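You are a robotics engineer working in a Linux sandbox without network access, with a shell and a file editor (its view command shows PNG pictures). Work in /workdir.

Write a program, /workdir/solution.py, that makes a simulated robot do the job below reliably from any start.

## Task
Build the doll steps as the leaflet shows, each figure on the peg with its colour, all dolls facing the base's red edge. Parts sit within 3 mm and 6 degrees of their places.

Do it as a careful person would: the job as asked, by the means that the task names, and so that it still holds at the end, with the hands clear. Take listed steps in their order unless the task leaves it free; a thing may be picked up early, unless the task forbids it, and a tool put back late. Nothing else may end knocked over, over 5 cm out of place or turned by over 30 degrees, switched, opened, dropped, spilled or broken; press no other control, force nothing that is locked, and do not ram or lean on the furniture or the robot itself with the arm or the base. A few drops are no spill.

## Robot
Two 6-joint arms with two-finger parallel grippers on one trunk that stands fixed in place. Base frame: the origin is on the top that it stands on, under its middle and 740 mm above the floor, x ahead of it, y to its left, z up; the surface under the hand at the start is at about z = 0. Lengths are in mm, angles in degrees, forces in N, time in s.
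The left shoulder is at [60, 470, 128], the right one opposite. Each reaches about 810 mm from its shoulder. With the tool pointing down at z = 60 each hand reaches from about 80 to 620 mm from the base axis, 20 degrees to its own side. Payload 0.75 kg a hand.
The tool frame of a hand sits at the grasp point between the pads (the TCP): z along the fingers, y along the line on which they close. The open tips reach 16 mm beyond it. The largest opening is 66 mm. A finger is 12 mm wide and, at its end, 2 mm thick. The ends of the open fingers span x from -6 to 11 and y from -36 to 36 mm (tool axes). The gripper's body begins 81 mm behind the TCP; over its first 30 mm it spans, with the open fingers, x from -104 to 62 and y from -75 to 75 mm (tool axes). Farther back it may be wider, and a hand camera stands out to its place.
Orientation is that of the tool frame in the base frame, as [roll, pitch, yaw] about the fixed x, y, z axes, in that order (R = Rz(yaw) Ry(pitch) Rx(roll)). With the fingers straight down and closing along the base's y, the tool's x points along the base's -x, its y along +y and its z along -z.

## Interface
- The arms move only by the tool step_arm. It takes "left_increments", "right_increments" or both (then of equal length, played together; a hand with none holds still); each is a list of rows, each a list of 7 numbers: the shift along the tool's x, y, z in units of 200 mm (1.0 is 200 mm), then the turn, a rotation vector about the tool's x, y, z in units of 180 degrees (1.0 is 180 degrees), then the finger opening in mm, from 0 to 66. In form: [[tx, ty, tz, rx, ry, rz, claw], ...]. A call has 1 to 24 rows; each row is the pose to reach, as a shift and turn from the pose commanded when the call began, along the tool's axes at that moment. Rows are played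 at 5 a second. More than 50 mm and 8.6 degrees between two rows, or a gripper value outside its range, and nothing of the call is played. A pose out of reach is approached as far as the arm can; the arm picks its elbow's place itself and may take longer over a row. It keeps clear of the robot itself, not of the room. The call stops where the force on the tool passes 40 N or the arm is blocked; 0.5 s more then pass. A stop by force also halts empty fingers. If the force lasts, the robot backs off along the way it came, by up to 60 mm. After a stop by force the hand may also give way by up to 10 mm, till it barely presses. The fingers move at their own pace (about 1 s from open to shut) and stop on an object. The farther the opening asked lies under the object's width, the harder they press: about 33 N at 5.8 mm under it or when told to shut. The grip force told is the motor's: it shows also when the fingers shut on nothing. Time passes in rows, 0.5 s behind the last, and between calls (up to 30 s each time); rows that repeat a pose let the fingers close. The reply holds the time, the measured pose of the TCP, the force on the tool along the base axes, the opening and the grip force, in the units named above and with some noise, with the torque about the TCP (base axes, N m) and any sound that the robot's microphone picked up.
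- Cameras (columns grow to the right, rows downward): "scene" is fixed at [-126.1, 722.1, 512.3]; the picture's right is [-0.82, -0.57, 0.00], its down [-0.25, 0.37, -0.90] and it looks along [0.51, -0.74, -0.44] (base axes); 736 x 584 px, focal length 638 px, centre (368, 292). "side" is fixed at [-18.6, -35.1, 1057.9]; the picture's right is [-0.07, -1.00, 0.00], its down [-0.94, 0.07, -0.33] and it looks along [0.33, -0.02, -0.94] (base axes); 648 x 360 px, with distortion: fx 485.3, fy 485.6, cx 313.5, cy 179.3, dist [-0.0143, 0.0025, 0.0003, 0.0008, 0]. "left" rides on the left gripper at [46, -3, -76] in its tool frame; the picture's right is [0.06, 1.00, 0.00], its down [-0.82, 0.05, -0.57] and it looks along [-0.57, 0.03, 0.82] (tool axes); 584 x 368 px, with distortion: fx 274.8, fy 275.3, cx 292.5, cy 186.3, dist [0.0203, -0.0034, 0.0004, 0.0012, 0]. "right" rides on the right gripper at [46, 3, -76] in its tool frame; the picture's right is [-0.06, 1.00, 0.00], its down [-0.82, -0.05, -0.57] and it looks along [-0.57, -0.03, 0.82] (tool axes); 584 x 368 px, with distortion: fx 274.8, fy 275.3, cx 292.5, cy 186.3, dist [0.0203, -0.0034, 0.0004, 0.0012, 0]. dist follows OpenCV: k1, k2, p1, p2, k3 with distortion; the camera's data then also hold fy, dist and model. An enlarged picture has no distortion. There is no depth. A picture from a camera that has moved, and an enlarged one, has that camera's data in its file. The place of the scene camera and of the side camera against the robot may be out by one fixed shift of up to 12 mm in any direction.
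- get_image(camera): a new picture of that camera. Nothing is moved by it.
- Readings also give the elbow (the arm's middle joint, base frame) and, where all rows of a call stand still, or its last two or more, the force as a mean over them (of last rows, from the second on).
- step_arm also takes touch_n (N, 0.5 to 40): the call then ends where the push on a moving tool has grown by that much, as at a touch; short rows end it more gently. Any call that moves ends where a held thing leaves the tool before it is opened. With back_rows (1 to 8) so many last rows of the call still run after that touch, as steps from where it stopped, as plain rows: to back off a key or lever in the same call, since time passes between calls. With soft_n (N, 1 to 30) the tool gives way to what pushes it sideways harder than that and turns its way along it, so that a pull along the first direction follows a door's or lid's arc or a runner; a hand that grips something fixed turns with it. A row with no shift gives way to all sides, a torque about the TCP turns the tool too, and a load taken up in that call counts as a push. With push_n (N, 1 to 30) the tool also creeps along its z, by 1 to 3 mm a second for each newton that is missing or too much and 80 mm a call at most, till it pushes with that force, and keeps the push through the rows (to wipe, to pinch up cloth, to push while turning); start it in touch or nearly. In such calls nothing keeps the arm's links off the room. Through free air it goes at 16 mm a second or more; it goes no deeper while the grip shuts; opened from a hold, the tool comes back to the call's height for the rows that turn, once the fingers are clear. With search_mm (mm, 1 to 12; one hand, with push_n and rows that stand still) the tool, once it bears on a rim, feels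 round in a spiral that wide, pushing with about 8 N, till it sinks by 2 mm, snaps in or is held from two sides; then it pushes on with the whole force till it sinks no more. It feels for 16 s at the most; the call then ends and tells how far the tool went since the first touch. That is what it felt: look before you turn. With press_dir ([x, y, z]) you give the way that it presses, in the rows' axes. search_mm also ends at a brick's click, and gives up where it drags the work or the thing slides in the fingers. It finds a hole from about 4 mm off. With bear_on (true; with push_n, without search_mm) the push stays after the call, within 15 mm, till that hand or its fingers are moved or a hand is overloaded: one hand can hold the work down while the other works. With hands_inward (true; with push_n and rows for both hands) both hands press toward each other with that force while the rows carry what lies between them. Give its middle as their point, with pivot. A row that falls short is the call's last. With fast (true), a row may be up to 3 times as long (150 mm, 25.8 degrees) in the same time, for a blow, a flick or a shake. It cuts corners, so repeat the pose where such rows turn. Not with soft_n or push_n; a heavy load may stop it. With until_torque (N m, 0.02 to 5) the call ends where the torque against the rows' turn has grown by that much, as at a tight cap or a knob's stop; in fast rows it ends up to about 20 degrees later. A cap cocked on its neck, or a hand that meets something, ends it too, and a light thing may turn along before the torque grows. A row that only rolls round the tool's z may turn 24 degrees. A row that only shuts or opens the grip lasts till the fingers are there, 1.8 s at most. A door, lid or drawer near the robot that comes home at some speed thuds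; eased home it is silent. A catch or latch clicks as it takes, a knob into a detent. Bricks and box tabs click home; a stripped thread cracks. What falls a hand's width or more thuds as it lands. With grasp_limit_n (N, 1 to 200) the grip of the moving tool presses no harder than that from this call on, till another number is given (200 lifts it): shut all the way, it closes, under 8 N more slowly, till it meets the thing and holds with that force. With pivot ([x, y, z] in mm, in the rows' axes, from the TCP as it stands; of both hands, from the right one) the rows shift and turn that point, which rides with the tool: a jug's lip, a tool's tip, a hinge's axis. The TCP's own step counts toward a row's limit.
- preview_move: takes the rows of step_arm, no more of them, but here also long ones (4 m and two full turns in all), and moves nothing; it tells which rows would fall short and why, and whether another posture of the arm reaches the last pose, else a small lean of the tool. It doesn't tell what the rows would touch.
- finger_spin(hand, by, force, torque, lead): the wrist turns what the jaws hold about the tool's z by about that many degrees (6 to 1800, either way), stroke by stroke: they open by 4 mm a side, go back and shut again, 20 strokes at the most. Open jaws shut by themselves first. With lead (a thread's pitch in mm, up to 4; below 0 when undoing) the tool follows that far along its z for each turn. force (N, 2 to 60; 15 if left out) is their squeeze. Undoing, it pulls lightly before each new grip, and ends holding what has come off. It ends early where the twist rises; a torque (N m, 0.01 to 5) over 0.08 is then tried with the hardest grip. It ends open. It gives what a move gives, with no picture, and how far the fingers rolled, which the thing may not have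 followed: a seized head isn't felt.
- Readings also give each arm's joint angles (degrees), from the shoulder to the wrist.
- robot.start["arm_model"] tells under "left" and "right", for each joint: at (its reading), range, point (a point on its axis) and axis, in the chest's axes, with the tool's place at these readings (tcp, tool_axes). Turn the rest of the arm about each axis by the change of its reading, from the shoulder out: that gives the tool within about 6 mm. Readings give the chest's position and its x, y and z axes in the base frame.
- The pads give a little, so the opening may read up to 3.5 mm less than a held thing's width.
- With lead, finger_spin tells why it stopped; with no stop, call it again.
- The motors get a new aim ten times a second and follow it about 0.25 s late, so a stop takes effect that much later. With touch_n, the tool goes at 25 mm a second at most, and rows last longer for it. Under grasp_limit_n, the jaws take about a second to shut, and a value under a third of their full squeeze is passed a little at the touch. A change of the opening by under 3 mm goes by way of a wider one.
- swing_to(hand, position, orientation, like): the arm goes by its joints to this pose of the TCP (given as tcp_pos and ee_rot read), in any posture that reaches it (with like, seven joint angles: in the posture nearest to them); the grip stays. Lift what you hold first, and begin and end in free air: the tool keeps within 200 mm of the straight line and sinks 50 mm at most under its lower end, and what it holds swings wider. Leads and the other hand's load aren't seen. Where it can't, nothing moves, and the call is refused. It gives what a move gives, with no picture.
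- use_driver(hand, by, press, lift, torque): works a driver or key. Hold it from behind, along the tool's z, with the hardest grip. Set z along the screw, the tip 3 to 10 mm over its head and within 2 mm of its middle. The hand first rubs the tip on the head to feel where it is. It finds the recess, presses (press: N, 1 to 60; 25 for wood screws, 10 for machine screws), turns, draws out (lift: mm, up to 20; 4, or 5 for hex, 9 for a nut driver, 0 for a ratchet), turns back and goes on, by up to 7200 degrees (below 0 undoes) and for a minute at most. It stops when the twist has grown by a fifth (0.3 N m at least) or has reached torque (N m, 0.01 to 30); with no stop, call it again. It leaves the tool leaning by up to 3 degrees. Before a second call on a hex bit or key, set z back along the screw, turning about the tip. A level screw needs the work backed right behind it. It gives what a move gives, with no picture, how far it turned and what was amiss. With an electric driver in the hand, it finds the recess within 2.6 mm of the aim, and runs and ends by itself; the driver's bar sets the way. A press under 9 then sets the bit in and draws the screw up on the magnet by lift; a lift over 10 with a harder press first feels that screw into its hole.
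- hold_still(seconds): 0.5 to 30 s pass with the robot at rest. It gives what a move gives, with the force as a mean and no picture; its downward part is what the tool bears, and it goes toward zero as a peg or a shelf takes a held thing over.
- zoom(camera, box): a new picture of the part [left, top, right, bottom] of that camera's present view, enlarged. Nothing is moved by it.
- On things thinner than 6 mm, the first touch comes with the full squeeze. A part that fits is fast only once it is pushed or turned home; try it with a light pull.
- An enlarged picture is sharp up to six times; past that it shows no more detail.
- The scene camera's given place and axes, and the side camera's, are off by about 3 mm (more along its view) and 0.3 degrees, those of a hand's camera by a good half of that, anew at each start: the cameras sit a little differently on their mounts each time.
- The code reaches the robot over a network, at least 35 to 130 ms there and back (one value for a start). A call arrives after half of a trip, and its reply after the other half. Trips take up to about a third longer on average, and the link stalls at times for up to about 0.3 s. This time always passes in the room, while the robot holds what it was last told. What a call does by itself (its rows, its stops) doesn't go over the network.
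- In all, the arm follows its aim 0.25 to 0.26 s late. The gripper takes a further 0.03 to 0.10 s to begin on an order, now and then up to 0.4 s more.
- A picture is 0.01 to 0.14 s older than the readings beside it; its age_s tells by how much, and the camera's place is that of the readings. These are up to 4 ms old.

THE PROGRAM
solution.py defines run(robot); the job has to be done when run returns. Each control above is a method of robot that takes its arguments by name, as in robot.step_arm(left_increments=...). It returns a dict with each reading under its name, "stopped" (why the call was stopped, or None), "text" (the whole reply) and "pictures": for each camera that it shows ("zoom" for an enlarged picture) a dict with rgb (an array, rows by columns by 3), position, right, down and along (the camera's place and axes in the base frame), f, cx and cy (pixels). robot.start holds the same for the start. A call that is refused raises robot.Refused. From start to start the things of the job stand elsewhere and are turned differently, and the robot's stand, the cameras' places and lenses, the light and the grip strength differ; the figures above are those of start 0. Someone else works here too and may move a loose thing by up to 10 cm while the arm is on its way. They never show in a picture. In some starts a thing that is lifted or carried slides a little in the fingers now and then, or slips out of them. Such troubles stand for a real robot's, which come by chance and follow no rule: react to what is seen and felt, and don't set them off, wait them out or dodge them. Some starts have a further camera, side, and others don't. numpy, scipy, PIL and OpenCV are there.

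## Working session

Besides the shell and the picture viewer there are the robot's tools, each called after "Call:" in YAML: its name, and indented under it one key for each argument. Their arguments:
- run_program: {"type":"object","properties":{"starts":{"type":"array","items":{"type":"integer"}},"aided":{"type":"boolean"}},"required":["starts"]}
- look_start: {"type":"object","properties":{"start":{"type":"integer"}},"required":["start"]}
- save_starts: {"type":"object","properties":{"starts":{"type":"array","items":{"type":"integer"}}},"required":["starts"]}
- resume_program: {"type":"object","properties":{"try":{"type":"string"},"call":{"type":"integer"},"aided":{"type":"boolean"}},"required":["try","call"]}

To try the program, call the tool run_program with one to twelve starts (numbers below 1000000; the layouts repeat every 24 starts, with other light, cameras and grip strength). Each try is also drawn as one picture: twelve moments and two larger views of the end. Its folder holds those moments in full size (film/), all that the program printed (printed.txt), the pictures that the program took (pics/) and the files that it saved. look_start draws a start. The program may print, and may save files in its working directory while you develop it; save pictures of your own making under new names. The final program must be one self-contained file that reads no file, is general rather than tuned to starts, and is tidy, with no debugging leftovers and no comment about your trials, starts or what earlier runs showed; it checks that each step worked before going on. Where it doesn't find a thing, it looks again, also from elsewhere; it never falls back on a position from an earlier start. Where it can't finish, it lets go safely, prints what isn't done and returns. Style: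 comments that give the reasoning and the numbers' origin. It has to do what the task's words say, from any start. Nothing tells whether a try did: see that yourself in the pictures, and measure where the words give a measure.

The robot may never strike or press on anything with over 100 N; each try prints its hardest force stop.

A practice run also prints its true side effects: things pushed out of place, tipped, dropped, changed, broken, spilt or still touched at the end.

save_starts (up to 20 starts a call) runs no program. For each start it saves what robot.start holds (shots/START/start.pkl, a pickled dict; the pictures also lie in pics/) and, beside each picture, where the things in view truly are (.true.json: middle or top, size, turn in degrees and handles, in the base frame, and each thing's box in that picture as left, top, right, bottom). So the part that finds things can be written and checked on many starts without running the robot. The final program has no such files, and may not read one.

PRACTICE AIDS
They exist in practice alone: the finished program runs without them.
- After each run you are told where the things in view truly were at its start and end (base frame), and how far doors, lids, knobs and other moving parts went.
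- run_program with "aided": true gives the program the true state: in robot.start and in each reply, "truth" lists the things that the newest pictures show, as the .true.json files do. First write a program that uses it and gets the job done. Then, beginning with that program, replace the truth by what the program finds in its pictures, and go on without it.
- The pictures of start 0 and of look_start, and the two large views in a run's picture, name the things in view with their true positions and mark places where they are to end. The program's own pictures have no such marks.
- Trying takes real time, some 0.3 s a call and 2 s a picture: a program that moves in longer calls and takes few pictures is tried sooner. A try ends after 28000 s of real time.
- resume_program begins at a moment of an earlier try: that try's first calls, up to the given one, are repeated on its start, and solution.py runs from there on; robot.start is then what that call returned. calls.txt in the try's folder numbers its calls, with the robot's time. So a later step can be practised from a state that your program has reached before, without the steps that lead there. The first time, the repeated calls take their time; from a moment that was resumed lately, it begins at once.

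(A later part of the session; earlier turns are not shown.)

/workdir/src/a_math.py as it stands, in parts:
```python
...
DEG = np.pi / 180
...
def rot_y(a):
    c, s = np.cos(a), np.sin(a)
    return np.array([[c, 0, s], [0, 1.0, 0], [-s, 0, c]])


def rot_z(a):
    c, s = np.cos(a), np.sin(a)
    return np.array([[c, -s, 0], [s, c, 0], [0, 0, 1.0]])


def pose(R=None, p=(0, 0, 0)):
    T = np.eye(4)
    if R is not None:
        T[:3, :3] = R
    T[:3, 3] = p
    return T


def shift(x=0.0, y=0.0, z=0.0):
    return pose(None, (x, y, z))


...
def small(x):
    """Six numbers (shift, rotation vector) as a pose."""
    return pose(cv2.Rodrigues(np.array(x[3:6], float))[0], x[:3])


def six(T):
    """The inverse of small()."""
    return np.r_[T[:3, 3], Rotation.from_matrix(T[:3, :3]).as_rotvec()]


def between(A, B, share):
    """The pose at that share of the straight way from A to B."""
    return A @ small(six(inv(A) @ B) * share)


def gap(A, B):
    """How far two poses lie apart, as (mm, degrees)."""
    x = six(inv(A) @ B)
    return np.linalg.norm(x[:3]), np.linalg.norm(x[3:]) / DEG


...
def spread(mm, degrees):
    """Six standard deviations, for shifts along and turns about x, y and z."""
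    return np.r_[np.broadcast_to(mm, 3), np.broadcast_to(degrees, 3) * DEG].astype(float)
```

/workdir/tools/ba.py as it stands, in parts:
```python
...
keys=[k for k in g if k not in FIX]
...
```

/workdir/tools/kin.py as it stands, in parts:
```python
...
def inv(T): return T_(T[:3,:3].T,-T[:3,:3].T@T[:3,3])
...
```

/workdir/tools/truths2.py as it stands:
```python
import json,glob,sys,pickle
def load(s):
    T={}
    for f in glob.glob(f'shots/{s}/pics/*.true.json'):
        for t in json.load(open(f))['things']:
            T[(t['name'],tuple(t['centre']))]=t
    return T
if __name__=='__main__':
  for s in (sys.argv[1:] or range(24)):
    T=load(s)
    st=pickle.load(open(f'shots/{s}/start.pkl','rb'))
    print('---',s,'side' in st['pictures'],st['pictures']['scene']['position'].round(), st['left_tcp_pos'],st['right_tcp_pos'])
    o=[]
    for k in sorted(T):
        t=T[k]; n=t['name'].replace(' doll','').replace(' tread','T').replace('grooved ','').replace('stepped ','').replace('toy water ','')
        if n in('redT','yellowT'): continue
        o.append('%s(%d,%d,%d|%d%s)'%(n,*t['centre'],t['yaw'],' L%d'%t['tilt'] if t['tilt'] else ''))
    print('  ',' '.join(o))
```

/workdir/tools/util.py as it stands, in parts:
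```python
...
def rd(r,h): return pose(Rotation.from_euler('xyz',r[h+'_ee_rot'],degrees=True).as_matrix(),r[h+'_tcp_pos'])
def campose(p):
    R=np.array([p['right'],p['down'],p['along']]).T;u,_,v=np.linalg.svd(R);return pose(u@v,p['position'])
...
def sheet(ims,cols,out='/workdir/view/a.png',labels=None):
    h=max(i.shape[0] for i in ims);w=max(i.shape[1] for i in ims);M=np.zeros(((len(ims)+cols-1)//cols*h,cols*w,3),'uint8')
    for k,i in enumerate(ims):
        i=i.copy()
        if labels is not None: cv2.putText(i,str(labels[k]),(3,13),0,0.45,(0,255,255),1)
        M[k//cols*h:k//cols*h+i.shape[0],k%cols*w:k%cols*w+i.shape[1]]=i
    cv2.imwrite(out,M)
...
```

View /workdir/start0/pics/000_scene.png

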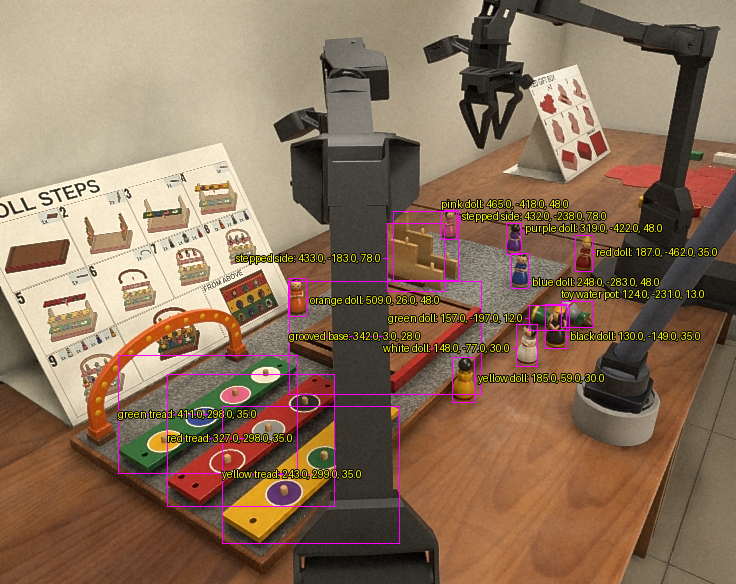

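```bash
cd /workdir && python3 tools/truths2.py $(seq 0 23) | cut -c1-420; ls shots/0 shots/0/pics; cat shots/0/pics/*scene*.true.json | head -c 1500
```

```text
--- 0 True [-126.  722.  512.] [342.3, 81.8, 232.1] [293.0, -198.5, 299.5]
   black(130,-149,35|120) blue(248,-283,48|-171) green(157,-197,12|64 L98) greenT(411,298,35|-90) base(342,3,28|-90) orange(509,26,48|-141) pink(465,-418,48|-117) purple(319,-422,48|-26) red(187,-462,35|-176) side(432,-238,78|-90) side(433,-183,78|-90) pot(124,-231,13|-96 L104) white(148,-77,30|142) yellow(185,59,30|30)
--- 1 True [-928. 1022.  874.] [342.9, 81.5, 232.0] [307.2, -172.7, 294.1]
   black(305,-212,53|-144) blue(339,-310,48|48) green(251,-526,30|-127) greenT(392,282,35|-88) base(335,-14,28|-88) orange(146,-168,12|97 L98) pink(344,-383,48|-107) purple(147,-289,30|-14) red(486,-133,53|145) side(432,-197,78|-88) side(433,-252,78|-88) pot(214,-467,30|15) white(210,-72,48|-55) yellow(458,79,48|-3)
--- 2 True [  237. -1083.   638.] [306.2, 175.8, 260.6] [284.6, -48.1, 259.9]
   black(507,-229,53|158) blue(503,34,48|147) green(402,-311,48|-141) greenT(413,358,35|-91) base(342,64,28|-91) orange(206,-244,48|-8) pink(146,-49,12|75 L98) purple(269,-132,48|72) red(162,-140,35|98) side(430,-177,78|-91) side(431,-122,78|-91) pot(152,-283,30|-89) white(467,-55,48|138) yellow(204,62,48|-64)
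--- 3 True [-221. 1124.  621.] [320.2, 148.1, 233.0] [332.6, -117.8, 231.8]
   black(553,-95,35|154) blue(431,-487,12|175 L98) green(154,-136,30|-54) greenT(400,303,35|-90) base(335,8,28|-90) orange(474,-28,48|52) pink(299,-246,48|9) purple(206,-49,48|8) red(494,-321,53|147) side(428,-232,78|-90) side(428,-177,78|-90) pot(161,-254,30|-39) white(433,-374,48|53) yellow(231,-236,48|-177)
--- 4 True [ 446. 1269.  453.] [325.0, 137.2, 232.9] [315.2, -160.3, 287.3]
   black(210,-411,35|-12) blue(492,-94,48|75) green(382,-323,48|146) greenT(395,343,35|-90) base(329,48,28|-90) orange(127,111,12|-89 L98) pink(539,-253,30|34) purple(169,-99,30|-85) red(477,32,53|-104) side(421,-192,78|-90) side(421,-137,78|-90) pot(145,-257,30|-15) white(133,35,12|-107 L98) yellow(147,-8,30|-164)
--- 5 True [ 384. -960.  367.] [345.4, 68.9, 232.8] [284.5, -209.9, 305.5]
   black(403,-417,53|-83) blue(227,-471,30|-23) green(156,-178,30|-171) greenT(395,293,35|-90) base(205,-23,28|175) orange(129,-291,30|96) pink(324,-474,30|125) purple(538,-90,30|92) red(493,-346,53|126) side(421,-242,78|-90) side(421,-187,78|-90) pot(423,-305,48|-90) white(507,-292,48|-63) yellow(139,-359,30|106)
--- 6 True [-48. 883. 453.] [332.6, 115.2, 233.1] [332.0, -118.7, 233.2]
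   black(547,-172,35|159) blue(425,-354,48|75) green(219,-333,48|93) greenT(395,293,35|-90) base(280,-5,28|88) orange(265,-385,48|-171) pink(246,-257,48|-146) purple(131,-99,30|17) red(544,-117,35|-123) side(421,-242,78|-90) side(421,-187,78|-90) pot(158,-219,30|-172) white(268,-448,30|151) yellow(130,2,30|180)
--- 7 True [143. 859. 372.] [330.8, 121.5, 232.0] [309.6, -169.0, 233.4]
   black(533,-290,35|-161) blue(356,-459,30|40) green(127,-139,30|171) greenT(395,293,35|-90) base(329,-2,28|-90) orange(160,-198,30|-44) pink(131,-316,30|-32) purple(467,-57,48|-171) red(263,-504,11|153 L98) side(421,-242,78|-90) side(421,-187,78|-90) pot(203,-451,30|-125) white(203,68,48|-68) yellow(389,-382,48|134)
--- 8 True [ 64. 867. 381.] [318.0, 152.8, 232.9] [344.1, -78.3, 231.8]
   black(150,-150,35|64) blue(280,-460,12|-162 L98) green(140,-26,12|-68 L98) greenT(395,322,35|-90) base(330,27,28|-90) orange(204,73,48|-83) pink(343,-323,48|124) purple(569,-11,12|78 L98) red(199,-340,53|-173) side(423,-213,78|-90) side(423,-158,78|-90) pot(426,-313,48|-79) white(159,-211,30|5) yellow(532,-88,30|70)
--- 9 True [-411.  997.  692.] [277.1, 78.2, 275.8] [315.2, -158.3, 233.8]
   black(218,43,53|76) blue(338,-412,48|-117) green(244,-415,48|-78) greenT(395,293,35|-90) base(415,-1,28|-103) orange(237,114,48|-155) pink(198,-476,30|36) purple(153,-305,30|-14) red(468,-341,53|-178) side(421,-242,78|-90) side(421,-187,78|-90) pot(202,-243,48|52) white(259,-479,30|-133) yellow(142,-125,12|129 L98)
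--- 10 True [ 102. -914.  381.] [323.4, 140.5, 233.9] [324.1, -140.3, 273.2]
   black(334,-288,53|-74) blue(279,-90,48|-77) green(405,-89,48|-96) greenT(385,334,35|-89) base(341,49,28|6) orange(562,-31,12|-107 L98) pink(236,-462,30|-159) purple(342,-106,48|149) red(551,-260,35|-75) side(419,-145,78|-89) side(420,-200,78|-89) pot(380,-387,48|-117) white(140,49,30|-105) yellow(439,-322,48|-140)
--- 11 True [ 172. -922.  344.] [307.4, 173.6, 263.3] [331.1, -121.0, 232.9]
   black(154,-281,35|-30) blue(430,-346,48|-67) green(489,-256,48|24) greenT(395,343,35|-90) base(329,48,28|-90) orange(207,32,48|-2) pink(295,-276,48|133) purple(147,29,30|78) red(241,-149,53|118) side(421,-192,78|-90) side(421,-137,78|-90) pot(308,-414,30|-60) white(171,-206,30|-95) yellow(551,-81,30|125)
--- 12 True [-188.  685.  522.] [338.8, 96.8, 232.9] [313.2, -162.1, 260.7]
   black(435,-56,53|162) blue(475,-138,48|132) green(353,-445,48|-12) greenT(383,278,35|-89) base(270,-20,28|90) orange(455,-386,48|105) pink(203,-444,48|121) purple(571,-346,12|88 L98) red(547,-107,35|-75) side(416,-256,78|-89) side(416,-201,78|-89) pot(527,-302,30|-88) white(304,-337,48|179) yellow(404,-111,48|149)
--- 13 True [-109. 1109.  437.] [288.7, 6.2, 235.6] [310.1, -280.6, 320.5]
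   black(148,-350,35|32) blue(329,-552,12|163 L98) green(219,-387,48|130) greenT(395,243,35|-90) base(347,-62,28|89) orange(366,-389,48|-158) pink(478,-413,48|-160) purple(278,-518,30|86) red(191,-138,53|24) side(421,-292,78|-90) side(421,-237,78|-90) pot(156,-78,30|-147) white(163,-281,30|13) yellow(546,-273,30|-64)
--- 14 True [382. 880. 405.] [331.5, 120.1, 232.4] [325.2, -136.5, 232.7]
   black(249,-269,53|125) blue(330,-453,30|-103) green(431,-418,48|-86) greenT(395,293,35|-90) base(329,-2,28|-90) orange(135,-317,30|-146) pink(530,-286,30|74) purple(153,-10,30|-69) red(553,-68,35|-140) side(421,-242,78|-90) side(421,-187,78|-90) pot(164,-88,30|29) white(145,-142,30|-10) yellow(233,-438,25|-172 L66)
--- 15 True [-440.  908.  652.] [284.8, 45.1, 274.9] [329.1, -256.6, 261.0]
   black(495,-385,53|51) blue(531,-110,30|83) green(462,-305,48|-60) greenT(395,293,35|-90) base(329,-2,28|-90) orange(471,-43,48|119) pink(272,-308,48|21) purple(371,-381,48|-36) red(196,-81,53|-121) side(421,-242,78|-90) side(421,-187,78|-90) pot(150,-140,30|-122) white(476,-115,48|-18) yellow(406,-485,12|-163 L98)
--- 16 True [576. 829. 368.] [344.0, 76.8, 231.7] [302.6, -182.2, 287.8]
   black(306,-430,53|-8) blue(366,-301,48|-136) green(131,-330,30|-38) greenT(416,274,35|-92) base(342,-19,28|-92) orange(166,64,30|174) pink(560,-331,12|-58 L98) purple(228,-177,48|105) red(226,-257,53|-160) side(428,-261,78|-92) side(429,-206,78|-92) pot(168,-355,13|147 L104) white(482,-77,48|156) yellow(162,-168,30|-4)
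--- 17 True [-284.  668.  473.] [323.3, 140.8, 256.2] [312.5, -166.1, 287.7]
   black(354,-299,53|-140) blue(360,-443,12|-171 L98) green(161,-190,30|116) greenT(399,336,35|-90) base(335,40,28|-90) orange(321,-413,30|136) pink(480,-322,48|-106) purple(472,-253,48|38) red(156,-439,51|106) side(428,-144,78|-90) side(429,-199,78|-90) pot(201,-15,48|136) white(162,47,30|137) yellow(513,54,48|10)
--- 18 True [186. 825. 516.] [339.6, 95.2, 233.0] [317.5, -153.4, 270.7]
   black(323,-312,53|4) blue(298,-180,48|1) green(151,-167,30|165) greenT(414,273,35|-90) base(320,-12,28|180) orange(283,-520,30|-130) pink(230,-266,48|13) purple(249,-206,48|20) red(314,-255,53|140) side(438,-262,78|-90) side(438,-207,78|-90) pot(363,-158,48|21) white(254,-326,48|-125) yellow(216,-468,12|-100 L98)
--- 19 True [ 391. -885.  374.] [337.3, 101.3, 232.8] [327.1, -130.9, 233.4]
   black(161,-150,35|-131) blue(473,-325,48|-40) green(301,-187,48|73) greenT(395,293,35|-90) base(257,20,28|-16) orange(383,-388,48|-127) pink(538,-255,30|23) purple(145,-325,30|85) red(156,-252,35|59) side(421,-242,78|-90) side(421,-187,78|-90) pot(410,-142,48|-178) white(217,-200,48|-148) yellow(298,-383,48|32)
--- 20 True [-280. 1138.  596.] [285.4, 40.1, 273.2] [338.0, -288.9, 234.6]
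   black(155,-364,35|-84) blue(374,-307,48|26) green(289,-360,48|98) greenT(398,286,35|-89) base(270,-6,28|168) orange(451,-130,48|59) pink(385,-434,48|126) purple(143,-286,30|-128) red(137,-424,50|-28) side(430,-249,78|-89) side(430,-194,78|-89) pot(222,-374,48|41) white(510,-100,48|-99) yellow(149,-240,12|-80 L99)
--- 21 True [-804. 1047.  861.] [347.2, 59.9, 232.7] [358.9, -212.2, 234.2]
   black(432,-278,53|40) blue(505,-20,48|9) green(200,-439,30|-102) greenT(403,302,35|-91) base(257,-27,28|-177) orange(127,-295,12|56 L98) pink(368,-416,48|-54) purple(425,-401,48|-175) red(561,-152,35|-153) side(417,-233,78|-91) side(418,-178,78|-91) pot(337,-326,48|1) white(168,-336,21|135 L75) yellow(300,-210,48|89)
--- 22 True [-573.  873.  696.] [328.7, 128.2, 256.4] [334.7, -111.2, 232.2]
   black(155,-179,35|107) blue(483,-291,48|-123) green(143,-370,30|138) greenT(402,308,35|-91) base(334,13,28|-91) orange(495,-372,48|19) pink(341,-438,30|-116) purple(174,-41,30|169) red(265,-368,53|-159) side(424,-228,78|-91) side(424,-173,78|-91) pot(119,-244,13|-82 L104) white(311,-292,48|-156) yellow(465,-130,48|48)
--- 23 True [ 372. -887.  546.] [269.0, 105.0, 287.9] [269.5, -103.1, 282.4]
   black(389,-282,53|53) blue(222,-308,48|62) green(225,-466,30|17) greenT(392,299,35|-89) base(255,33,28|-164) orange(283,-147,48|78) pink(131,-134,30|-151) purple(530,-90,30|114) red(462,-36,53|8) side(426,-180,78|-89) side(427,-235,78|-89) pot(443,-371,48|-159) white(575,-271,12|-103 L98) yellow(180,-360,30|104)
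shots/0:
pics
start.pkl

shots/0/pics:
000_left.json
000_left.png
000_left.true.json
000_right.json
000_right.png
000_right.true.json
000_scene.json
000_scene.png
000_scene.true.json
000_side.json
000_side.png
000_side.true.json
{"time_s": 0.0, "things": [{"name": "grooved base", "centre": [342.0, 3.0, 28.0], "size": [256.0, 186.0, 20.0], "yaw": -90.0, "tilt": 0, "foot_top_z": [18.0, 38.0], "box": [289, 281, 481, 394]}, {"name": "stepped side", "centre": [433.0, -183.0, 78.0], "size": [9.0, 162.0, 119.0], "yaw": -90.0, "tilt": 0, "foot_top_z": [18.0, 137.0], "box": [387, 223, 444, 291]}, {"name": "stepped side", "centre": [432.0, -238.0, 78.0], "size": [9.0, 162.0, 119.0], "yaw": -90.0, "tilt": 0, "foot_top_z": [18.0, 137.0], "box": [393, 211, 458, 280]}, {"name": "green tread", "centre": [411.0, 298.0, 35.0], "size": [248.0, 52.0, 16.0], "yaw": -90.0, "tilt": 0, "foot_top_z": [27.0, 43.0], "box": [118, 355, 297, 473]}, {"name": "yellow doll", "centre": [185.0, 59.0, 30.0], "size": [30.0, 30.0, 59.0], "yaw": 30.0, "tilt": 0, "foot_top_z": [0.0, 60.0], "box": [452, 357, 474, 402]}, {"name": "blue doll", "centre": [248.0, -283.0, 48.0], "size": [30.0, 30.0, 59.0], "yaw": -171.0, "tilt": 0, "foot_top_z": [18.0, 78.0], "box": [511, 253, 528, 288]}, {"name": "pink doll", "centre": [465.0, -418.0, 48.0], "size": [30.0, 30.0, 59.0], "yaw": -117.0, "tilt": 0, "foot_top_z": [18.0, 78.0], "box": [441, 210, 456, 239]}, {"name": "white doll", "centre": [148.0, -77.0, 30.0], "size": [30.0, 30.0, 59.0], "yaw": 142.0, "tilt": 0, "foot_top_z": [0.0, 60.0], "box": [516, 324, 537, 366]}, {"name": "yellow tread", "centre": [243.0, 299.0, 35.0], "size": [248.0, 52.0, 16.0], "yaw": -90.0, "tilt": 0, "foot_top_z": [27.0, 
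```

```bash
cd /workdir && ls view/006_start14 | head -60; python3 - <<'E'
import sys;sys.path.insert(0,'tools')
from util import *
L=pickle.load(open('runs/006_start15/log.pkl','rb'))
ims=[L[i][3][-1]['rgb'][...,::-1] for i in (5,6,7,8,9,11)]
sheet(ims,3)
E
```

```text
00_0.png
01_0.png
01_1.png
02_0.png
02_1.png
03_0.png
03_1.png
04_0.png
04_1.png
05_0.png
05_1.png
06_0.png
06_1.png
07_0.png
07_1.png
08_0.png
08_1.png
09_0.png
09_1.png
10_0.png
10_1.png
11_0.png
11_1.png
12_0.png
13_0.png
14_0.png
15_0.png
15_1.png
16_0.png
16_1.png
17_0.png
17_1.png
18_0.png
18_1.png
19_0.png
19_1.png
20_0.png
20_1.png
21_0.png
21_1.png
22_0.png
22_1.png
23_0.png
23_1.png
24_0.png
24_1.png
```

View /workdir/view/a.png

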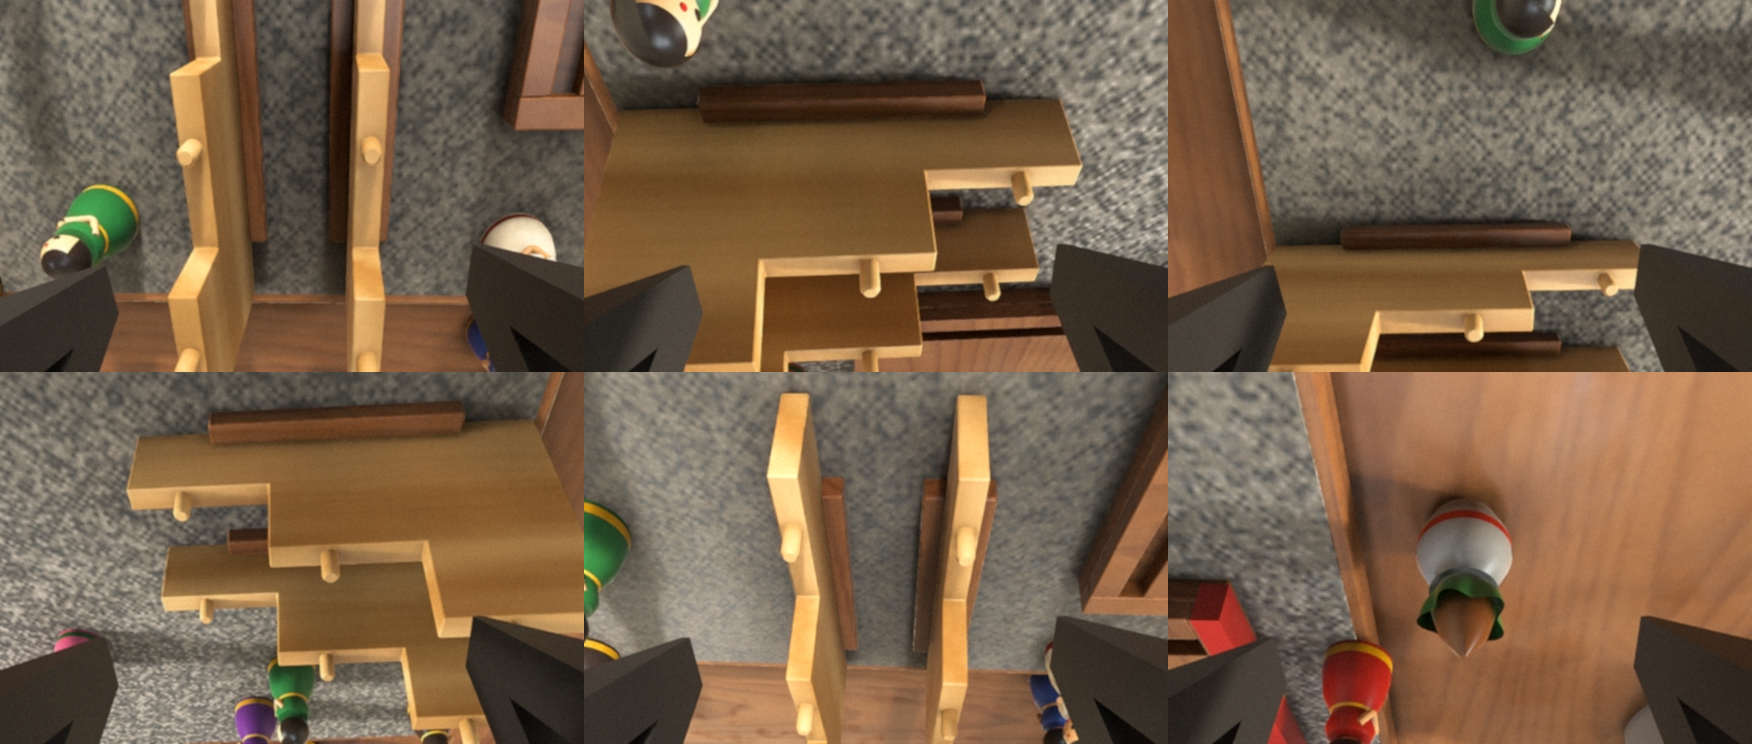

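```bash
cd /workdir && python3 - <<'E'
import sys;sys.path.insert(0,'tools')
from util import *
print(pickle.load(open('view/dims.pkl','rb')))
s=pickle.load(open('shots/0/start.pkl','rb'))
print(s.keys()); print(s['arm_model']['right'])
print(s['text'][:600])
import kin
for run in('006_start14','006_start15'):
  L=pickle.load(open(f'runs/{run}/log.pkl','rb'))
  for h,T,r,ps in L[:3]:
    print(six(inv(rd(r,h))@campose(ps[0])), r[h+'_contact_force'])
E
cat tools/ba.py; ls runs/006_start14; head -5 runs/006_start14/calls.txt
```

```text
{'bx': 128.0, 'by': np.float64(93.191955283684), 'bh': np.float64(19.305902144291693), 'gy': np.float64(82.69118966625948), 'gy2': np.float64(81.60886929977926), 'g0': np.float64(107.13309235374544), 'g1': np.float64(117.19494121496619), 'gd': np.float64(8.283821544152374), 'rh': np.float64(19.21784236265305), 'rx': np.float64(128.13300367632704), 'st': np.float64(4.42604360898374), 'sy': np.float64(80.73588070323962), 's1': np.float64(26.84593671342159), 's2': np.float64(27.438771006271903), 'h1': np.float64(35.17130986154554), 'h2': np.float64(71.04890914418871), 'h3': np.float64(106.93801938819799), 'd1': np.float64(-60.09111553023281), 'd2': np.float64(-5.855073821186296), 'd3': np.float64(48.24690917681069), 'dr': np.float64(3.0195525805088006), 'dh': np.float64(11.713031551587918), 'tx': 124.0, 'ty': np.float64(25.926957846290843), 'th': np.float64(7.609039626030645), 'hx': np.float64(111.97352639644696), 'hy': np.float64(-5.908908249769314), 'ay': np.float64(16.615932421594366), 'hr': np.float64(3.5026479825687926), 'p1': np.float64(28.030872467863333), 'p2': np.float64(84.03606449837162), 'p3': np.float64(66.00220810112911), 'py': np.float64(-5.717772732864047), 'R1': np.float64(19.602379095852747), 'R0': np.float64(17.85006127438256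), 'pr': np.float64(4.0089401745285445), 'ph': np.float64(7.956627842350007), 'tf': np.float64(-141.93466069672735), 'tb': np.float64(178.5790449128042), 'tl': np.float64(-429.0308906694598), 'tr': np.float64(428.47865718091924), 'rim': np.float64(5.313336089363544), 'railx': np.float64(49.7948657905849), 'rail0': np.float64(5.008621663355795), 'rail1': np.float64(12.899341237584396), 'railh': np.float64(8.860277968614808), 'aa': np.float64(112.19218764415702), 'ab': np.float64(64.47859084396866), 'az': np.float64(26.452862312260226), 'aw': np.float64(8.684611709345887), 'at': np.float64(3.5663210529529836), 'fx': np.float64(10.798378403028027), 'fy': np.float64(6.196080734843678), 'fh': np.float64(9.169583365282572), 'ky': np.float64(11.954823629219378), 'kx': np.float64(11.847885800086212), 'kh': np.float64(10.929127527382274), 'ay0': np.float64(145.34283796565592), 'tz': np.float64(8.940245969893649)}
dict_keys(['stopped', 'text', 'time', 'left_tcp_pos', 'left_ee_rot', 'left_contact_force', 'left_wrist_torque', 'left_grip_width', 'left_grasp_force', 'left_joint angles', 'left_elbow', 'right_tcp_pos', 'right_ee_rot', 'right_contact_force', 'right_wrist_torque', 'right_grip_width', 'right_grasp_force', 'right_joint angles', 'right_elbow', 'chest position', 'chest axes', 'pictures', 'arm_model'])
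{'at': [49.33, 1.78, 0.0, 74.13, 0.05, 104.75, 49.05], 'range': [[-175.0, 175.0], [-104.0, 70.0], [0.0, 0.0], [2.0, 178.0], [-175.0, 175.0], [-105.0, 126.0], [-175.0, 175.0]], 'point': [[60.0, -470.0, -48.0], [60.0, -470.0, 0.0], [60.0, -470.0, 0.0], [104.9, -417.8, 298.0], [231.3, -270.6, 346.7], [294.5, -197.1, 371.0], [293.6, -197.9, 266.3]], 'axis': [[0.0, 0.0, 1.0], [-0.7585, 0.6517, 0.0], [0.0, 0.0, 0.0], [-0.7585, 0.6517, 0.0], [0.6321, 0.7357, 0.2433], [-0.7586, 0.6515, 0.0009], [-0.0083, -0.0083, -0.9999]], 'slides': [False, False, False, False, False, False, False], 'tcp': [292.9, -198.7, 171.3], 'tool_axes': [[-1.0, -0.0042, 0.0076], [-0.0043, 1.0, -0.0083], [-0.0075, -0.0083, -0.9999]]}
time: 0.0
left_tcp_pos: [342.3, 81.8, 232.1]
left_ee_rot: [179.2, -0.6, 179.7]
left_contact_force: [0.0, -0.1, 0.5]
left_wrist_torque: [-0.03, 0.0, 0.01]
left_grip_width: 66.1
left_grasp_force: 0.0
left_joint angles: [54.0, 27.4, 0.0, 50.2, 0.1, 103.5, 53.6]
left_elbow: [172.0, 315.8, 367.2]
right_tcp_pos: [293.0, -198.5, 299.5]
right_ee_rot: [-179.5, -0.4, -179.7]
right_contact_force: [0.0, -0.4, 0.4]
right_wrist_torque: [0.03, 0.0, 0.01]
right_grip_width: 66.1
right_grasp_force: 0.0
right_joint angles: [49.3, 1.8, 0.0, 74.1, 0.1, 104.8, 49.1]
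right_elbow: [105.0, -417.9, 426.1]
chest positio
[ 46.27   3.87 -75.55  -0.47  -0.5    1.57] [-3.6, -4.0, -2.9]
[ 45.69   3.47 -75.61  -0.47  -0.5    1.57] [-1.9, -1.3, 2.1]
[ 47.06   3.63 -75.4   -0.47  -0.5    1.57] [3.1, 5.6, -0.3]
[ 47.37   3.38 -75.68  -0.47  -0.5    1.57] [-2.2, -4.0, -3.2]
[ 46.67   3.5  -75.67  -0.47  -0.5    1.57] [-0.3, 0.4, 0.9]
[ 47.17   2.53 -75.67  -0.47  -0.5    1.57] [2.0, 5.7, -0.3]
from util import *
import pmodel,time
from scipy.spatial import cKDTree
g=dict(pmodel.D);g.update(ab=85.)
g.update(eval(sys.argv[1]) if len(sys.argv)>1 else {})
FIX=('bx','tx')
keys=[k for k in g if k not in FIX]
P=pickle.load(open('view/poses.pkl','rb'));LL={r:pickle.load(open(f'runs/{r}/log.pkl','rb')) for r in {p[0] for p in P}}
items=[]
for run,i,tool in P:
    h,T,r,ps=LL[run][i];M=inv(rd(r,h))@campose(ps[0])
    items.append([run,i,tool,[fmask(View(undist(p),M),66) for p in ps]])
del LL
for it,reach in enumerate([8,6,4,3,2,2]):
    S=pmodel.scene(g);SP=[pmodel.scene({**g,k:g[k]+1e-3}) for k in keys]
    dep=[[j for j in range(len(keys)) if not(np.allclose(SP[j][b].T,S[b].T,atol=1e-9,rtol=0) and SP[j][b].shape.points.shape==S[b].shape.points.shape and np.allclose(SP[j][b].shape.points,S[b].shape.points,atol=1e-9,rtol=0))] for b in range(len(S))]
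    H=np.eye(len(keys))*.05;B=np.zeros(len(keys));rs=[]
    for item in items:
        run,i,tool,vs=item;tool=item[2]=fit(vs,tool,spread(1,.3),[],S,wide=False).tool
        Js,R,W=[],[],[]
        for v in vs:
            cam=tool@v.mount
            for b,body in enumerate(S):
                pts,px,n,pa,pb=visible_edges(v,cam,body,S,6)
                if len(pts)<3: continue
                t=edge_peaks(v,px,n,pa,pb,reach);off=t[1]/(t[0]+1e-12);sc=t[0]*np.exp(-off**2/(2*(reach/2)**2));j=sc.argmax(1);a=np.arange(len(j))
                eye=(inv(body.T)@cam)[:3,3];E=body.shape.edges(eye)[0];idx=cKDTree(E).query(pts)[1]
                J=np.zeros((len(pts),len(keys)+6))
                for k in dep[b]:
                    E2=SP[k][b].shape.edges(eye)[0]
                    if len(E2)==len(E): J[:,k]=np.sum((v.project(apply(inv(cam)@SP[k][b].T,E2[idx]))-px)*n,1)/1e-3
                for k in range(6):
                    e=np.zeros(6);e[k]=1e-5;J[:,len(keys)+k]=np.sum((v.project(apply(inv(tool@small(e)@v.mount)@body.T,pts))-px)*n,1)/1e-5
                Js.append(J);R.append(off[a,j]);W.append(sc[a,j]/(1+(off[a,j]/(reach/3))**2))
        J,R,W=np.vstack(Js),np.concatenate(R),np.concatenate(W);A=J.T@(J*W[:,None]);b=J.T@(W*R);n=len(keys)
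        K=A[:n,n:]@np.linalg.inv(A[n:,n:]+np.eye(6)*1e-3);H+=A[:n,:n]-K@A[n:,:n];B+=b[:n]-K@b[n:];rs.append(np.sqrt(np.sum(W*R*R)/W.sum()))
    d=np.linalg.solve(H,B)
    for k,x in zip(keys,d): g[k]+=x
    print(it,np.mean(rs),abs(d).max(),flush=True)
print({k:round(float(v),2) for k,v in g.items()})
pickle.dump([(a,b,c) for a,b,c,_ in items],open('view/poses.pkl','wb'));pickle.dump(g,open('view/dims.pkl','wb'))
S=pmodel.scene(g)
sheet([overlay(v,t,S,1,5) for r,i,t,vs in items if r[-2:]=='14' and i in(2,6,9,17,18,19) for v in vs[-1:]]+[overlay(vs[0],t,S,1,5) for r,i,t,vs in items if r[-2:]=='14' and i in(14,17,18)],3)
calls.txt
film
film.png
log.pkl
pics
printed.txt
solution.py
1 1.6 s swing_to
2 3.1 s swing_to
3 4.2 s hold_still
4 4.2 s get_image
5 5.4 s swing_to
```

```bash
cd /workdir && cat > src/c_arm.py <<'E'
from b_shape import *

# --------------------------------------------------------------------------------------
# The arms. Link lengths and joint ranges are those of robot.start["arm_model"]; the
# ranges are drawn in by a few degrees, so that the soft joints never lean on a stop.
# --------------------------------------------------------------------------------------
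UPPER, BEND, FORE, HAND = np.hypot(300, 59.55), np.arctan2(59.55, 300), 300.0, 199.7
LOWEST = np.array([-170, -100, 22, -170, 12, -170]) * DEG
HIGHEST = np.array([170, 67, 165, 170, 123, 170]) * DEG
OPEN = 66.0
# What may be wrong between the readings and the camera: six joint zeros, the camera's
# seat, the joints' give under their load (per N m), and the seat of the whole arm.
ARM_SPREAD = np.r_[np.full(6, 3 * DEG), spread(1.5, 0.2), np.array([0, 0.3, 0.5, 1, 1, 1]) * DEG,
                   spread(1.5, 0.2)]


class Trouble(Exception):
    """A step did not go as planned; the caller looks again and tries anew."""


def read_pose(reply, name):
    turn = Rotation.from_euler("xyz", reply[name + "_ee_rot"], degrees=True)
    return pose(turn.as_matrix(), reply[name + "_tcp_pos"])


class Arm:
    """One arm. q holds the joints as read and aim the joints as last commanded."""

    def __init__(self, robot, name):
        self.robot, self.name = robot, name
        self.shoulder = np.array([60, 470.0 if name == "left" else -470.0, 128])
        self.errors = np.zeros(len(ARM_SPREAD))
        self.grip = OPEN
        self.take(robot.start)
        self.aim = self.q

    def take(self, reply):
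        self.reading = read_pose(reply, self.name)
        self.q = self.joints(self.reading)
        self.width = reply[self.name + "_grip_width"]
        self.force = np.array(reply[self.name + "_contact_force"])
        return reply

    def links(self, q):
        """The frames of the upper arm at the shoulder, the forearm at the elbow, and the tool."""
        waist = rot_z(q[0])
        upper = pose(waist @ rot_y(q[1] + BEND), self.shoulder)
        fore = pose(waist @ rot_y(q[1] + q[2]), self.shoulder + UPPER * upper[:3, 2])
        R = fore[:3, :3] @ rot_z(q[3]) @ rot_y(q[4]) @ rot_z(q[5])
        return upper, fore, pose(R, fore[:3, 3] + FORE * fore[:3, 2] + HAND * R[:, 2])

    def joints(self, T):
        """The joints that read as this pose, elbow up; out of reach, the arm is stretched."""
        w = T[:3, 3] - HAND * T[:3, 2] - self.shoulder
        bend = np.arccos(np.clip((w @ w - UPPER ** 2 - FORE ** 2) / (2 * UPPER * FORE), -1, 1))
        lean = np.arctan2(np.hypot(w[0], w[1]), w[2]) - np.arctan2(FORE * np.sin(bend), UPPER + FORE * np.cos(bend))
        waist = np.arctan2(w[1], w[0])
        M = (rot_z(waist) @ rot_y(lean + bend)).T @ T[:3, :3]
        return np.array([waist, lean - BEND, bend + BEND, np.arctan2(M[1, 2], M[0, 2]),
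                         np.arccos(np.clip(M[2, 2], -1, 1)), np.arctan2(M[2, 1], -M[2, 0])])

    def load(self, q):
        """The weight's torque on each joint in N m, for links of 0.8, 0.7 and 0.9 kg."""
        upper, fore, tool = self.links(q)
        elbow, wrist = fore[:3, 3], tool[:3, 3] - HAND * tool[:3, 2]
        hand = 0.9 * (tool[:3, :3] @ [-8, 0, 75.0])
        at_elbow = hand + 1.25 * (wrist - elbow)
        at_shoulder = at_elbow + 2.0 * (elbow - self.shoulder)
        pitch = fore[:3, :3] @ rot_z(q[3])[:, 1]
        pairs = ((upper[:, 1], at_shoulder), (fore[:, 1], at_elbow), (fore[:, 2], hand), (pitch, hand),
                 (tool[:, 2], hand))
        return 9.81e-3 * np.array([0] + [axis[1] * m[0] - axis[0] * m[1] for axis, m in pairs])

    def true(self, q, errors=None):
        """Where the fingers truly are at these readings, as far as the pictures have told."""
        e = self.errors if errors is None else errors
        seat = shift(*self.shoulder) @ small(e[18:24]) @ shift(*-self.shoulder)
        return seat @ self.links(q + e[:6] + e[12:18] * self.load(q))[2]

    @property
    def tool(self):
        return self.true(self.q)

    def solve(self, T):
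        """The readings that put the fingers truly at T, or None outside the joints' ranges."""
        e = self.errors
        real = self.joints(shift(*self.shoulder) @ inv(small(e[18:24])) @ shift(*-self.shoulder) @ T)
        q = real - e[:6] - e[12:18] * self.load(real - e[:6])
        return q if np.all((q > LOWEST) & (q < HIGHEST)) and real[2] > BEND + 5 * DEG else None

    def play(self, aims, grip=None, **options):
        """Sends joint aims as rows of poses; gives the reason if the robot stopped short."""
        self.grip = self.grip if grip is None else float(np.clip(grip, 0, OPEN))
        for first in range(0, len(aims), 24):
            origin, part = inv(self.links(self.aim)[2]), aims[first:first + 24]
            rows = [[*(six(origin @ self.links(q)[2]) / np.repeat([200, np.pi], 3)).tolist(), self.grip]
                    for q in part]
            reply = self.take(self.robot.step_arm(**{self.name + "_increments": rows}, **options))
            self.aim = part[-1]
            if reply["stopped"]:
                self.aim = self.q
                return reply["stopped"]
        return None

    def sync(self):
        """Rows are relative to the last command, so that has to be known: this sets it anew."""
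        T = self.links(self.aim)[2]
        self.take(self.robot.swing_to(
            hand=self.name, position=T[:3, 3].tolist(),
            orientation=Rotation.from_matrix(T[:3, :3]).as_euler("xyz", degrees=True).tolist()))
E
cat > tools/xp.py <<'E'
"helpers for experiments"
import os,time
from util import *
from c_arm import *
def down(p,yaw=0,tilt=0,tdir=None):
    tdir=yaw if tdir is None else tdir
    return pose(rot_z(tdir*DEG)@rot_y(-tilt*DEG)@rot_z((yaw-tdir)*DEG)@rot_y(np.pi),p)
SAG=np.array([0,.65,.5,0,0,0])*DEG
def jmove(a,q,grip=None,mm=40,deg=7.5,**o):
    q0=a.aim;ts=np.linspace(0,1,41);Ts=[a.links(q0+(q-q0)*t)[2] for t in ts]
    c=np.r_[0,np.cumsum([max(np.array(gap(A,B))/[mm,deg]) for A,B in zip(Ts,Ts[1:])])];n=int(c[-1])+1
    s=a.play([q0+(q-q0)*np.interp(c[-1]*(k+1)/n,c,ts) for k in range(n)],grip,**o)
    if s: print('stopped',s)
    return s
def go(a,T,grip=None,**o):
    q=a.solve(T);assert q is not None,(T,a.joints(T)/DEG)
    return jmove(a,q-SAG,grip,**o)
def line(a,T,grip=None,mm=20,deg=6,fix=0,**o):
    A=a.true(a.aim+SAG);n=int(max(np.array(gap(A,T))/[mm,deg]))+1
    s=a.play([a.solve(between(A,T,(k+1)/n))-SAG for k in range(n)],grip,**o)
    if s: print('stopped',s)
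    for _ in range(fix): a.play([a.aim+.8*(a.solve(T)-a.q)])
    return s
def shot(a,box=(0,0,584,368),cam=None):
    r=a.take(a.robot.zoom(camera=cam or a.name,box=list(box)));p=r['pictures']['zoom']
    return dict(hand=a.name,p=p,r={k:v for k,v in r.items() if k not in('pictures','text')},aim=a.aim.copy(),q=a.q.copy(),errors=a.errors.copy())
def startno(): return int(os.getcwd().split('start')[-1].split('_')[0])
E
cat > solution.py <<'E'
import sys
sys.path.insert(0,'/workdir/tools')
from xp import *
def run(robot):
    print(os.getcwd())
    L,R=Arm(robot,'left'),Arm(robot,'right');L.sync();R.sync()
    log=[]
    def save(): pickle.dump(log,open('log.pkl','wb'))
    n=len(robot.start['pictures'])
    x=robot.start['left_tcp_pos'][0]
    if abs(x-330.8)<3:   # gripper silhouettes
        go(R,down([330,-130,150],-90))
        # left camera looks level toward -y
        go(L,down([330,190,240],-90,50))
        for yaw,g in((-90,66),(-90,30),(-90,0),(0,66),(0,30),(90,30),(-45,30),(45,30)):
            go(R,down([330,-130,150],yaw),g);R.play([R.aim]*3)
            log.append(shot(L,(146,60,438,244)));log.append(shot(L));log.append(shot(R))
        go(R,down([330,-130,150],0),66);go(R,down([330,-130,150],0),66)
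        save()
    else:                # joint steps
        go(L,down([250,400,280],0))
        rng=np.random.default_rng(0)
        def rec(tag): log.append((tag,R.aim.copy(),R.q.copy(),R.force.copy()))
        go(R,down([330,-60,170],50,25));rec('go')
        for j in (4,3,0,1,2):
            for d in [.15]*8+[-.15]*12+[.15]*4:
                a=R.aim.copy();a[j]+=d*DEG;R.play([a]);rec(j)
        for k in range(3):
            go(R,down([330,-60,200],50,25));rec('up')
            for z in range(190,140,-5):
                line(R,down([330,-60,z],50,25));rec(z)
            R.take(robot.hold_still(seconds=2));rec('hold')
        save()
E
python3 -c "
import pickle
for s in (7,14): print(pickle.load(open(f'shots/{s}/start.pkl','rb'))['left_tcp_pos'])"
```

```text
[330.8, 121.5, 232.0]
[331.5, 120.1, 232.4]
```

Call:
run_program:
  starts: [7,4]

```text
start 7: the program crashed; ended at 10 s after 7 calls; force stops 0; side effects: none; picture: runs/007_start7/film.png
truly, at the start (base frame, mm): grooved base middle [329.0, -2.0, 28.0], turned -90.0 degrees; stepped side middle [421.0, -187.0, 78.0], turned -90.0 degrees; stepped side middle [421.0, -242.0, 78.0], turned -90.0 degrees; green tread middle [395.0, 293.0, 35.0], turned -90.0 degrees; yellow doll middle [389.0, -382.0, 48.0], turned 134.0 degrees; blue doll middle [356.0, -459.0, 30.0], turned 40.0 degrees; pink doll middle [131.0, -316.0, 30.0], turned -32.0 degrees; white doll middle [203.0, 68.0, 48.0], turned -68.0 degrees; yellow tread middle [227.0, 293.0, 35.0], turned -90.0 degrees; purple doll middle [467.0, -57.0, 48.0], turned -171.0 degrees; green doll middle [127.0, -139.0, 30.0], turned 171.0 degrees; orange doll middle [160.0, -198.0, 30.0], turned -44.0 degrees; red tread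 middle [311.0, 293.0, 35.0], turned -90.0 degrees; red doll middle [263.0, -504.0, 11.0], turned 153.0 degrees; toy water pot middle [203.0, -451.0, 30.0], turned -125.0 degrees; black doll middle [533.0, -290.0, 35.0], turned -161.0 degrees
truly, at the end (base frame, mm): grooved base middle [329.0, -2.0, 28.0], turned -90.0 degrees; stepped side middle [421.0, -187.0, 78.0], turned -90.0 degrees; stepped side middle [421.0, -242.0, 78.0], turned -90.0 degrees; green tread middle [395.0, 293.0, 35.0], turned -90.0 degrees; yellow doll middle [389.0, -382.0, 48.0], turned 134.0 degrees; blue doll middle [356.0, -459.0, 30.0], turned 40.0 degrees; pink doll middle [131.0, -316.0, 30.0], turned -32.0 degrees; white doll middle [203.0, 68.0, 48.0], turned -68.0 degrees; yellow tread middle [227.0, 293.0, 35.0], turned -90.0 degrees; purple doll middle [467.0, -57.0, 48.0], turned -171.0 degrees; green doll middle [127.0, -139.0, 30.0], turned 171.0 degrees; orange doll middle [160.0, -198.0, 30.0], turned -44.0 degrees; red tread middle [311.0, 293.0, 35.0], turned -90.0 degrees; red doll middle [263.0, -504.0, 11.0], turned 153.0 degrees; toy water pot middle [203.0, -451.0, 30.0], turned -125.0 degrees; black doll middle [533.0, -290.0, 35.0], turned -161.0 degrees
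/workdir/runs/007_start7
Traceback (most recent call last):
  File "solution.py", line 17, in run
    log.append(shot(L,(146,60,438,244)));log.append(shot(L));log.append(shot(R))
               ~~~~^^^^^^^^^^^^^^^^^^^^
  File "/workdir/tools/xp.py", line 25, in shot
    r=a.take(a.robot.zoom(camera=cam or a.name,box=list(box)));p=r['pictures']['zoom']
  File "/workdir/src/c_arm.py", line 38, in take
    self.reading = read_pose(reply, self.name)
                   ~~~~~~~~~^^^^^^^^^^^^^^^^^^
  File "/workdir/src/c_arm.py", line 22, in read_pose
    turn = Rotation.from_euler("xyz", reply[name + "_ee_rot"], degrees=True)
                                      ~~~~~^^^^^^^^^^^^^^^^^^
KeyError: 'left_ee_rot'

start 4: the program ran to its end; ended at 138 s after 160 calls; force stops 0; side effects: none; picture: runs/007_start4/film.png
truly, at the start (base frame, mm): grooved base middle [329.0, 48.0, 28.0], turned -90.0 degrees; stepped side middle [421.0, -137.0, 78.0], turned -90.0 degrees; stepped side middle [421.0, -192.0, 78.0], turned -90.0 degrees; green tread middle [395.0, 343.0, 35.0], turned -90.0 degrees; yellow doll middle [147.0, -8.0, 30.0], turned -164.0 degrees; blue doll middle [492.0, -94.0, 48.0], turned 75.0 degrees; pink doll middle [539.0, -253.0, 30.0], turned 34.0 degrees; white doll middle [133.0, 35.0, 12.0], turned -107.0 degrees; yellow tread middle [227.0, 343.0, 35.0], turned -90.0 degrees; purple doll middle [169.0, -99.0, 30.0], turned -85.0 degrees; green doll middle [382.0, -323.0, 48.0], turned 146.0 degrees; orange doll middle [127.0, 111.0, 12.0], turned -89.0 degrees; red tread middle [311.0, 343.0, 35.0], turned -90.0 degrees; red doll middle [477.0, 32.0, 53.0], turned -104.0 degrees; toy water pot middle [145.0, -257.0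, 30.0], turned -15.0 degrees; black doll middle [210.0, -411.0, 35.0], turned -12.0 degrees
truly, at the end (base frame, mm): grooved base middle [329.0, 48.0, 28.0], turned -90.0 degrees; stepped side middle [421.0, -137.0, 78.0], turned -90.0 degrees; stepped side middle [421.0, -192.0, 78.0], turned -90.0 degrees; green tread middle [395.0, 343.0, 35.0], turned -90.0 degrees; yellow doll middle [147.0, -8.0, 30.0], turned -164.0 degrees; blue doll middle [492.0, -94.0, 48.0], turned 75.0 degrees; pink doll middle [539.0, -253.0, 30.0], turned 34.0 degrees; white doll middle [133.0, 35.0, 12.0], turned -107.0 degrees; yellow tread middle [227.0, 343.0, 35.0], turned -90.0 degrees; purple doll middle [169.0, -99.0, 30.0], turned -85.0 degrees; green doll middle [382.0, -323.0, 48.0], turned 146.0 degrees; orange doll middle [127.0, 111.0, 12.0], turned -89.0 degrees; red tread middle [311.0, 343.0, 35.0], turned -90.0 degrees; red doll middle [477.0, 32.0, 53.0], turned -104.0 degrees; toy water pot middle [145.0, -257.0, 30.0], turned -15.0 degrees; black doll middle [210.0, -411.0, 35.0], turned -12.0 degrees
/workdir/runs/007_start4
```

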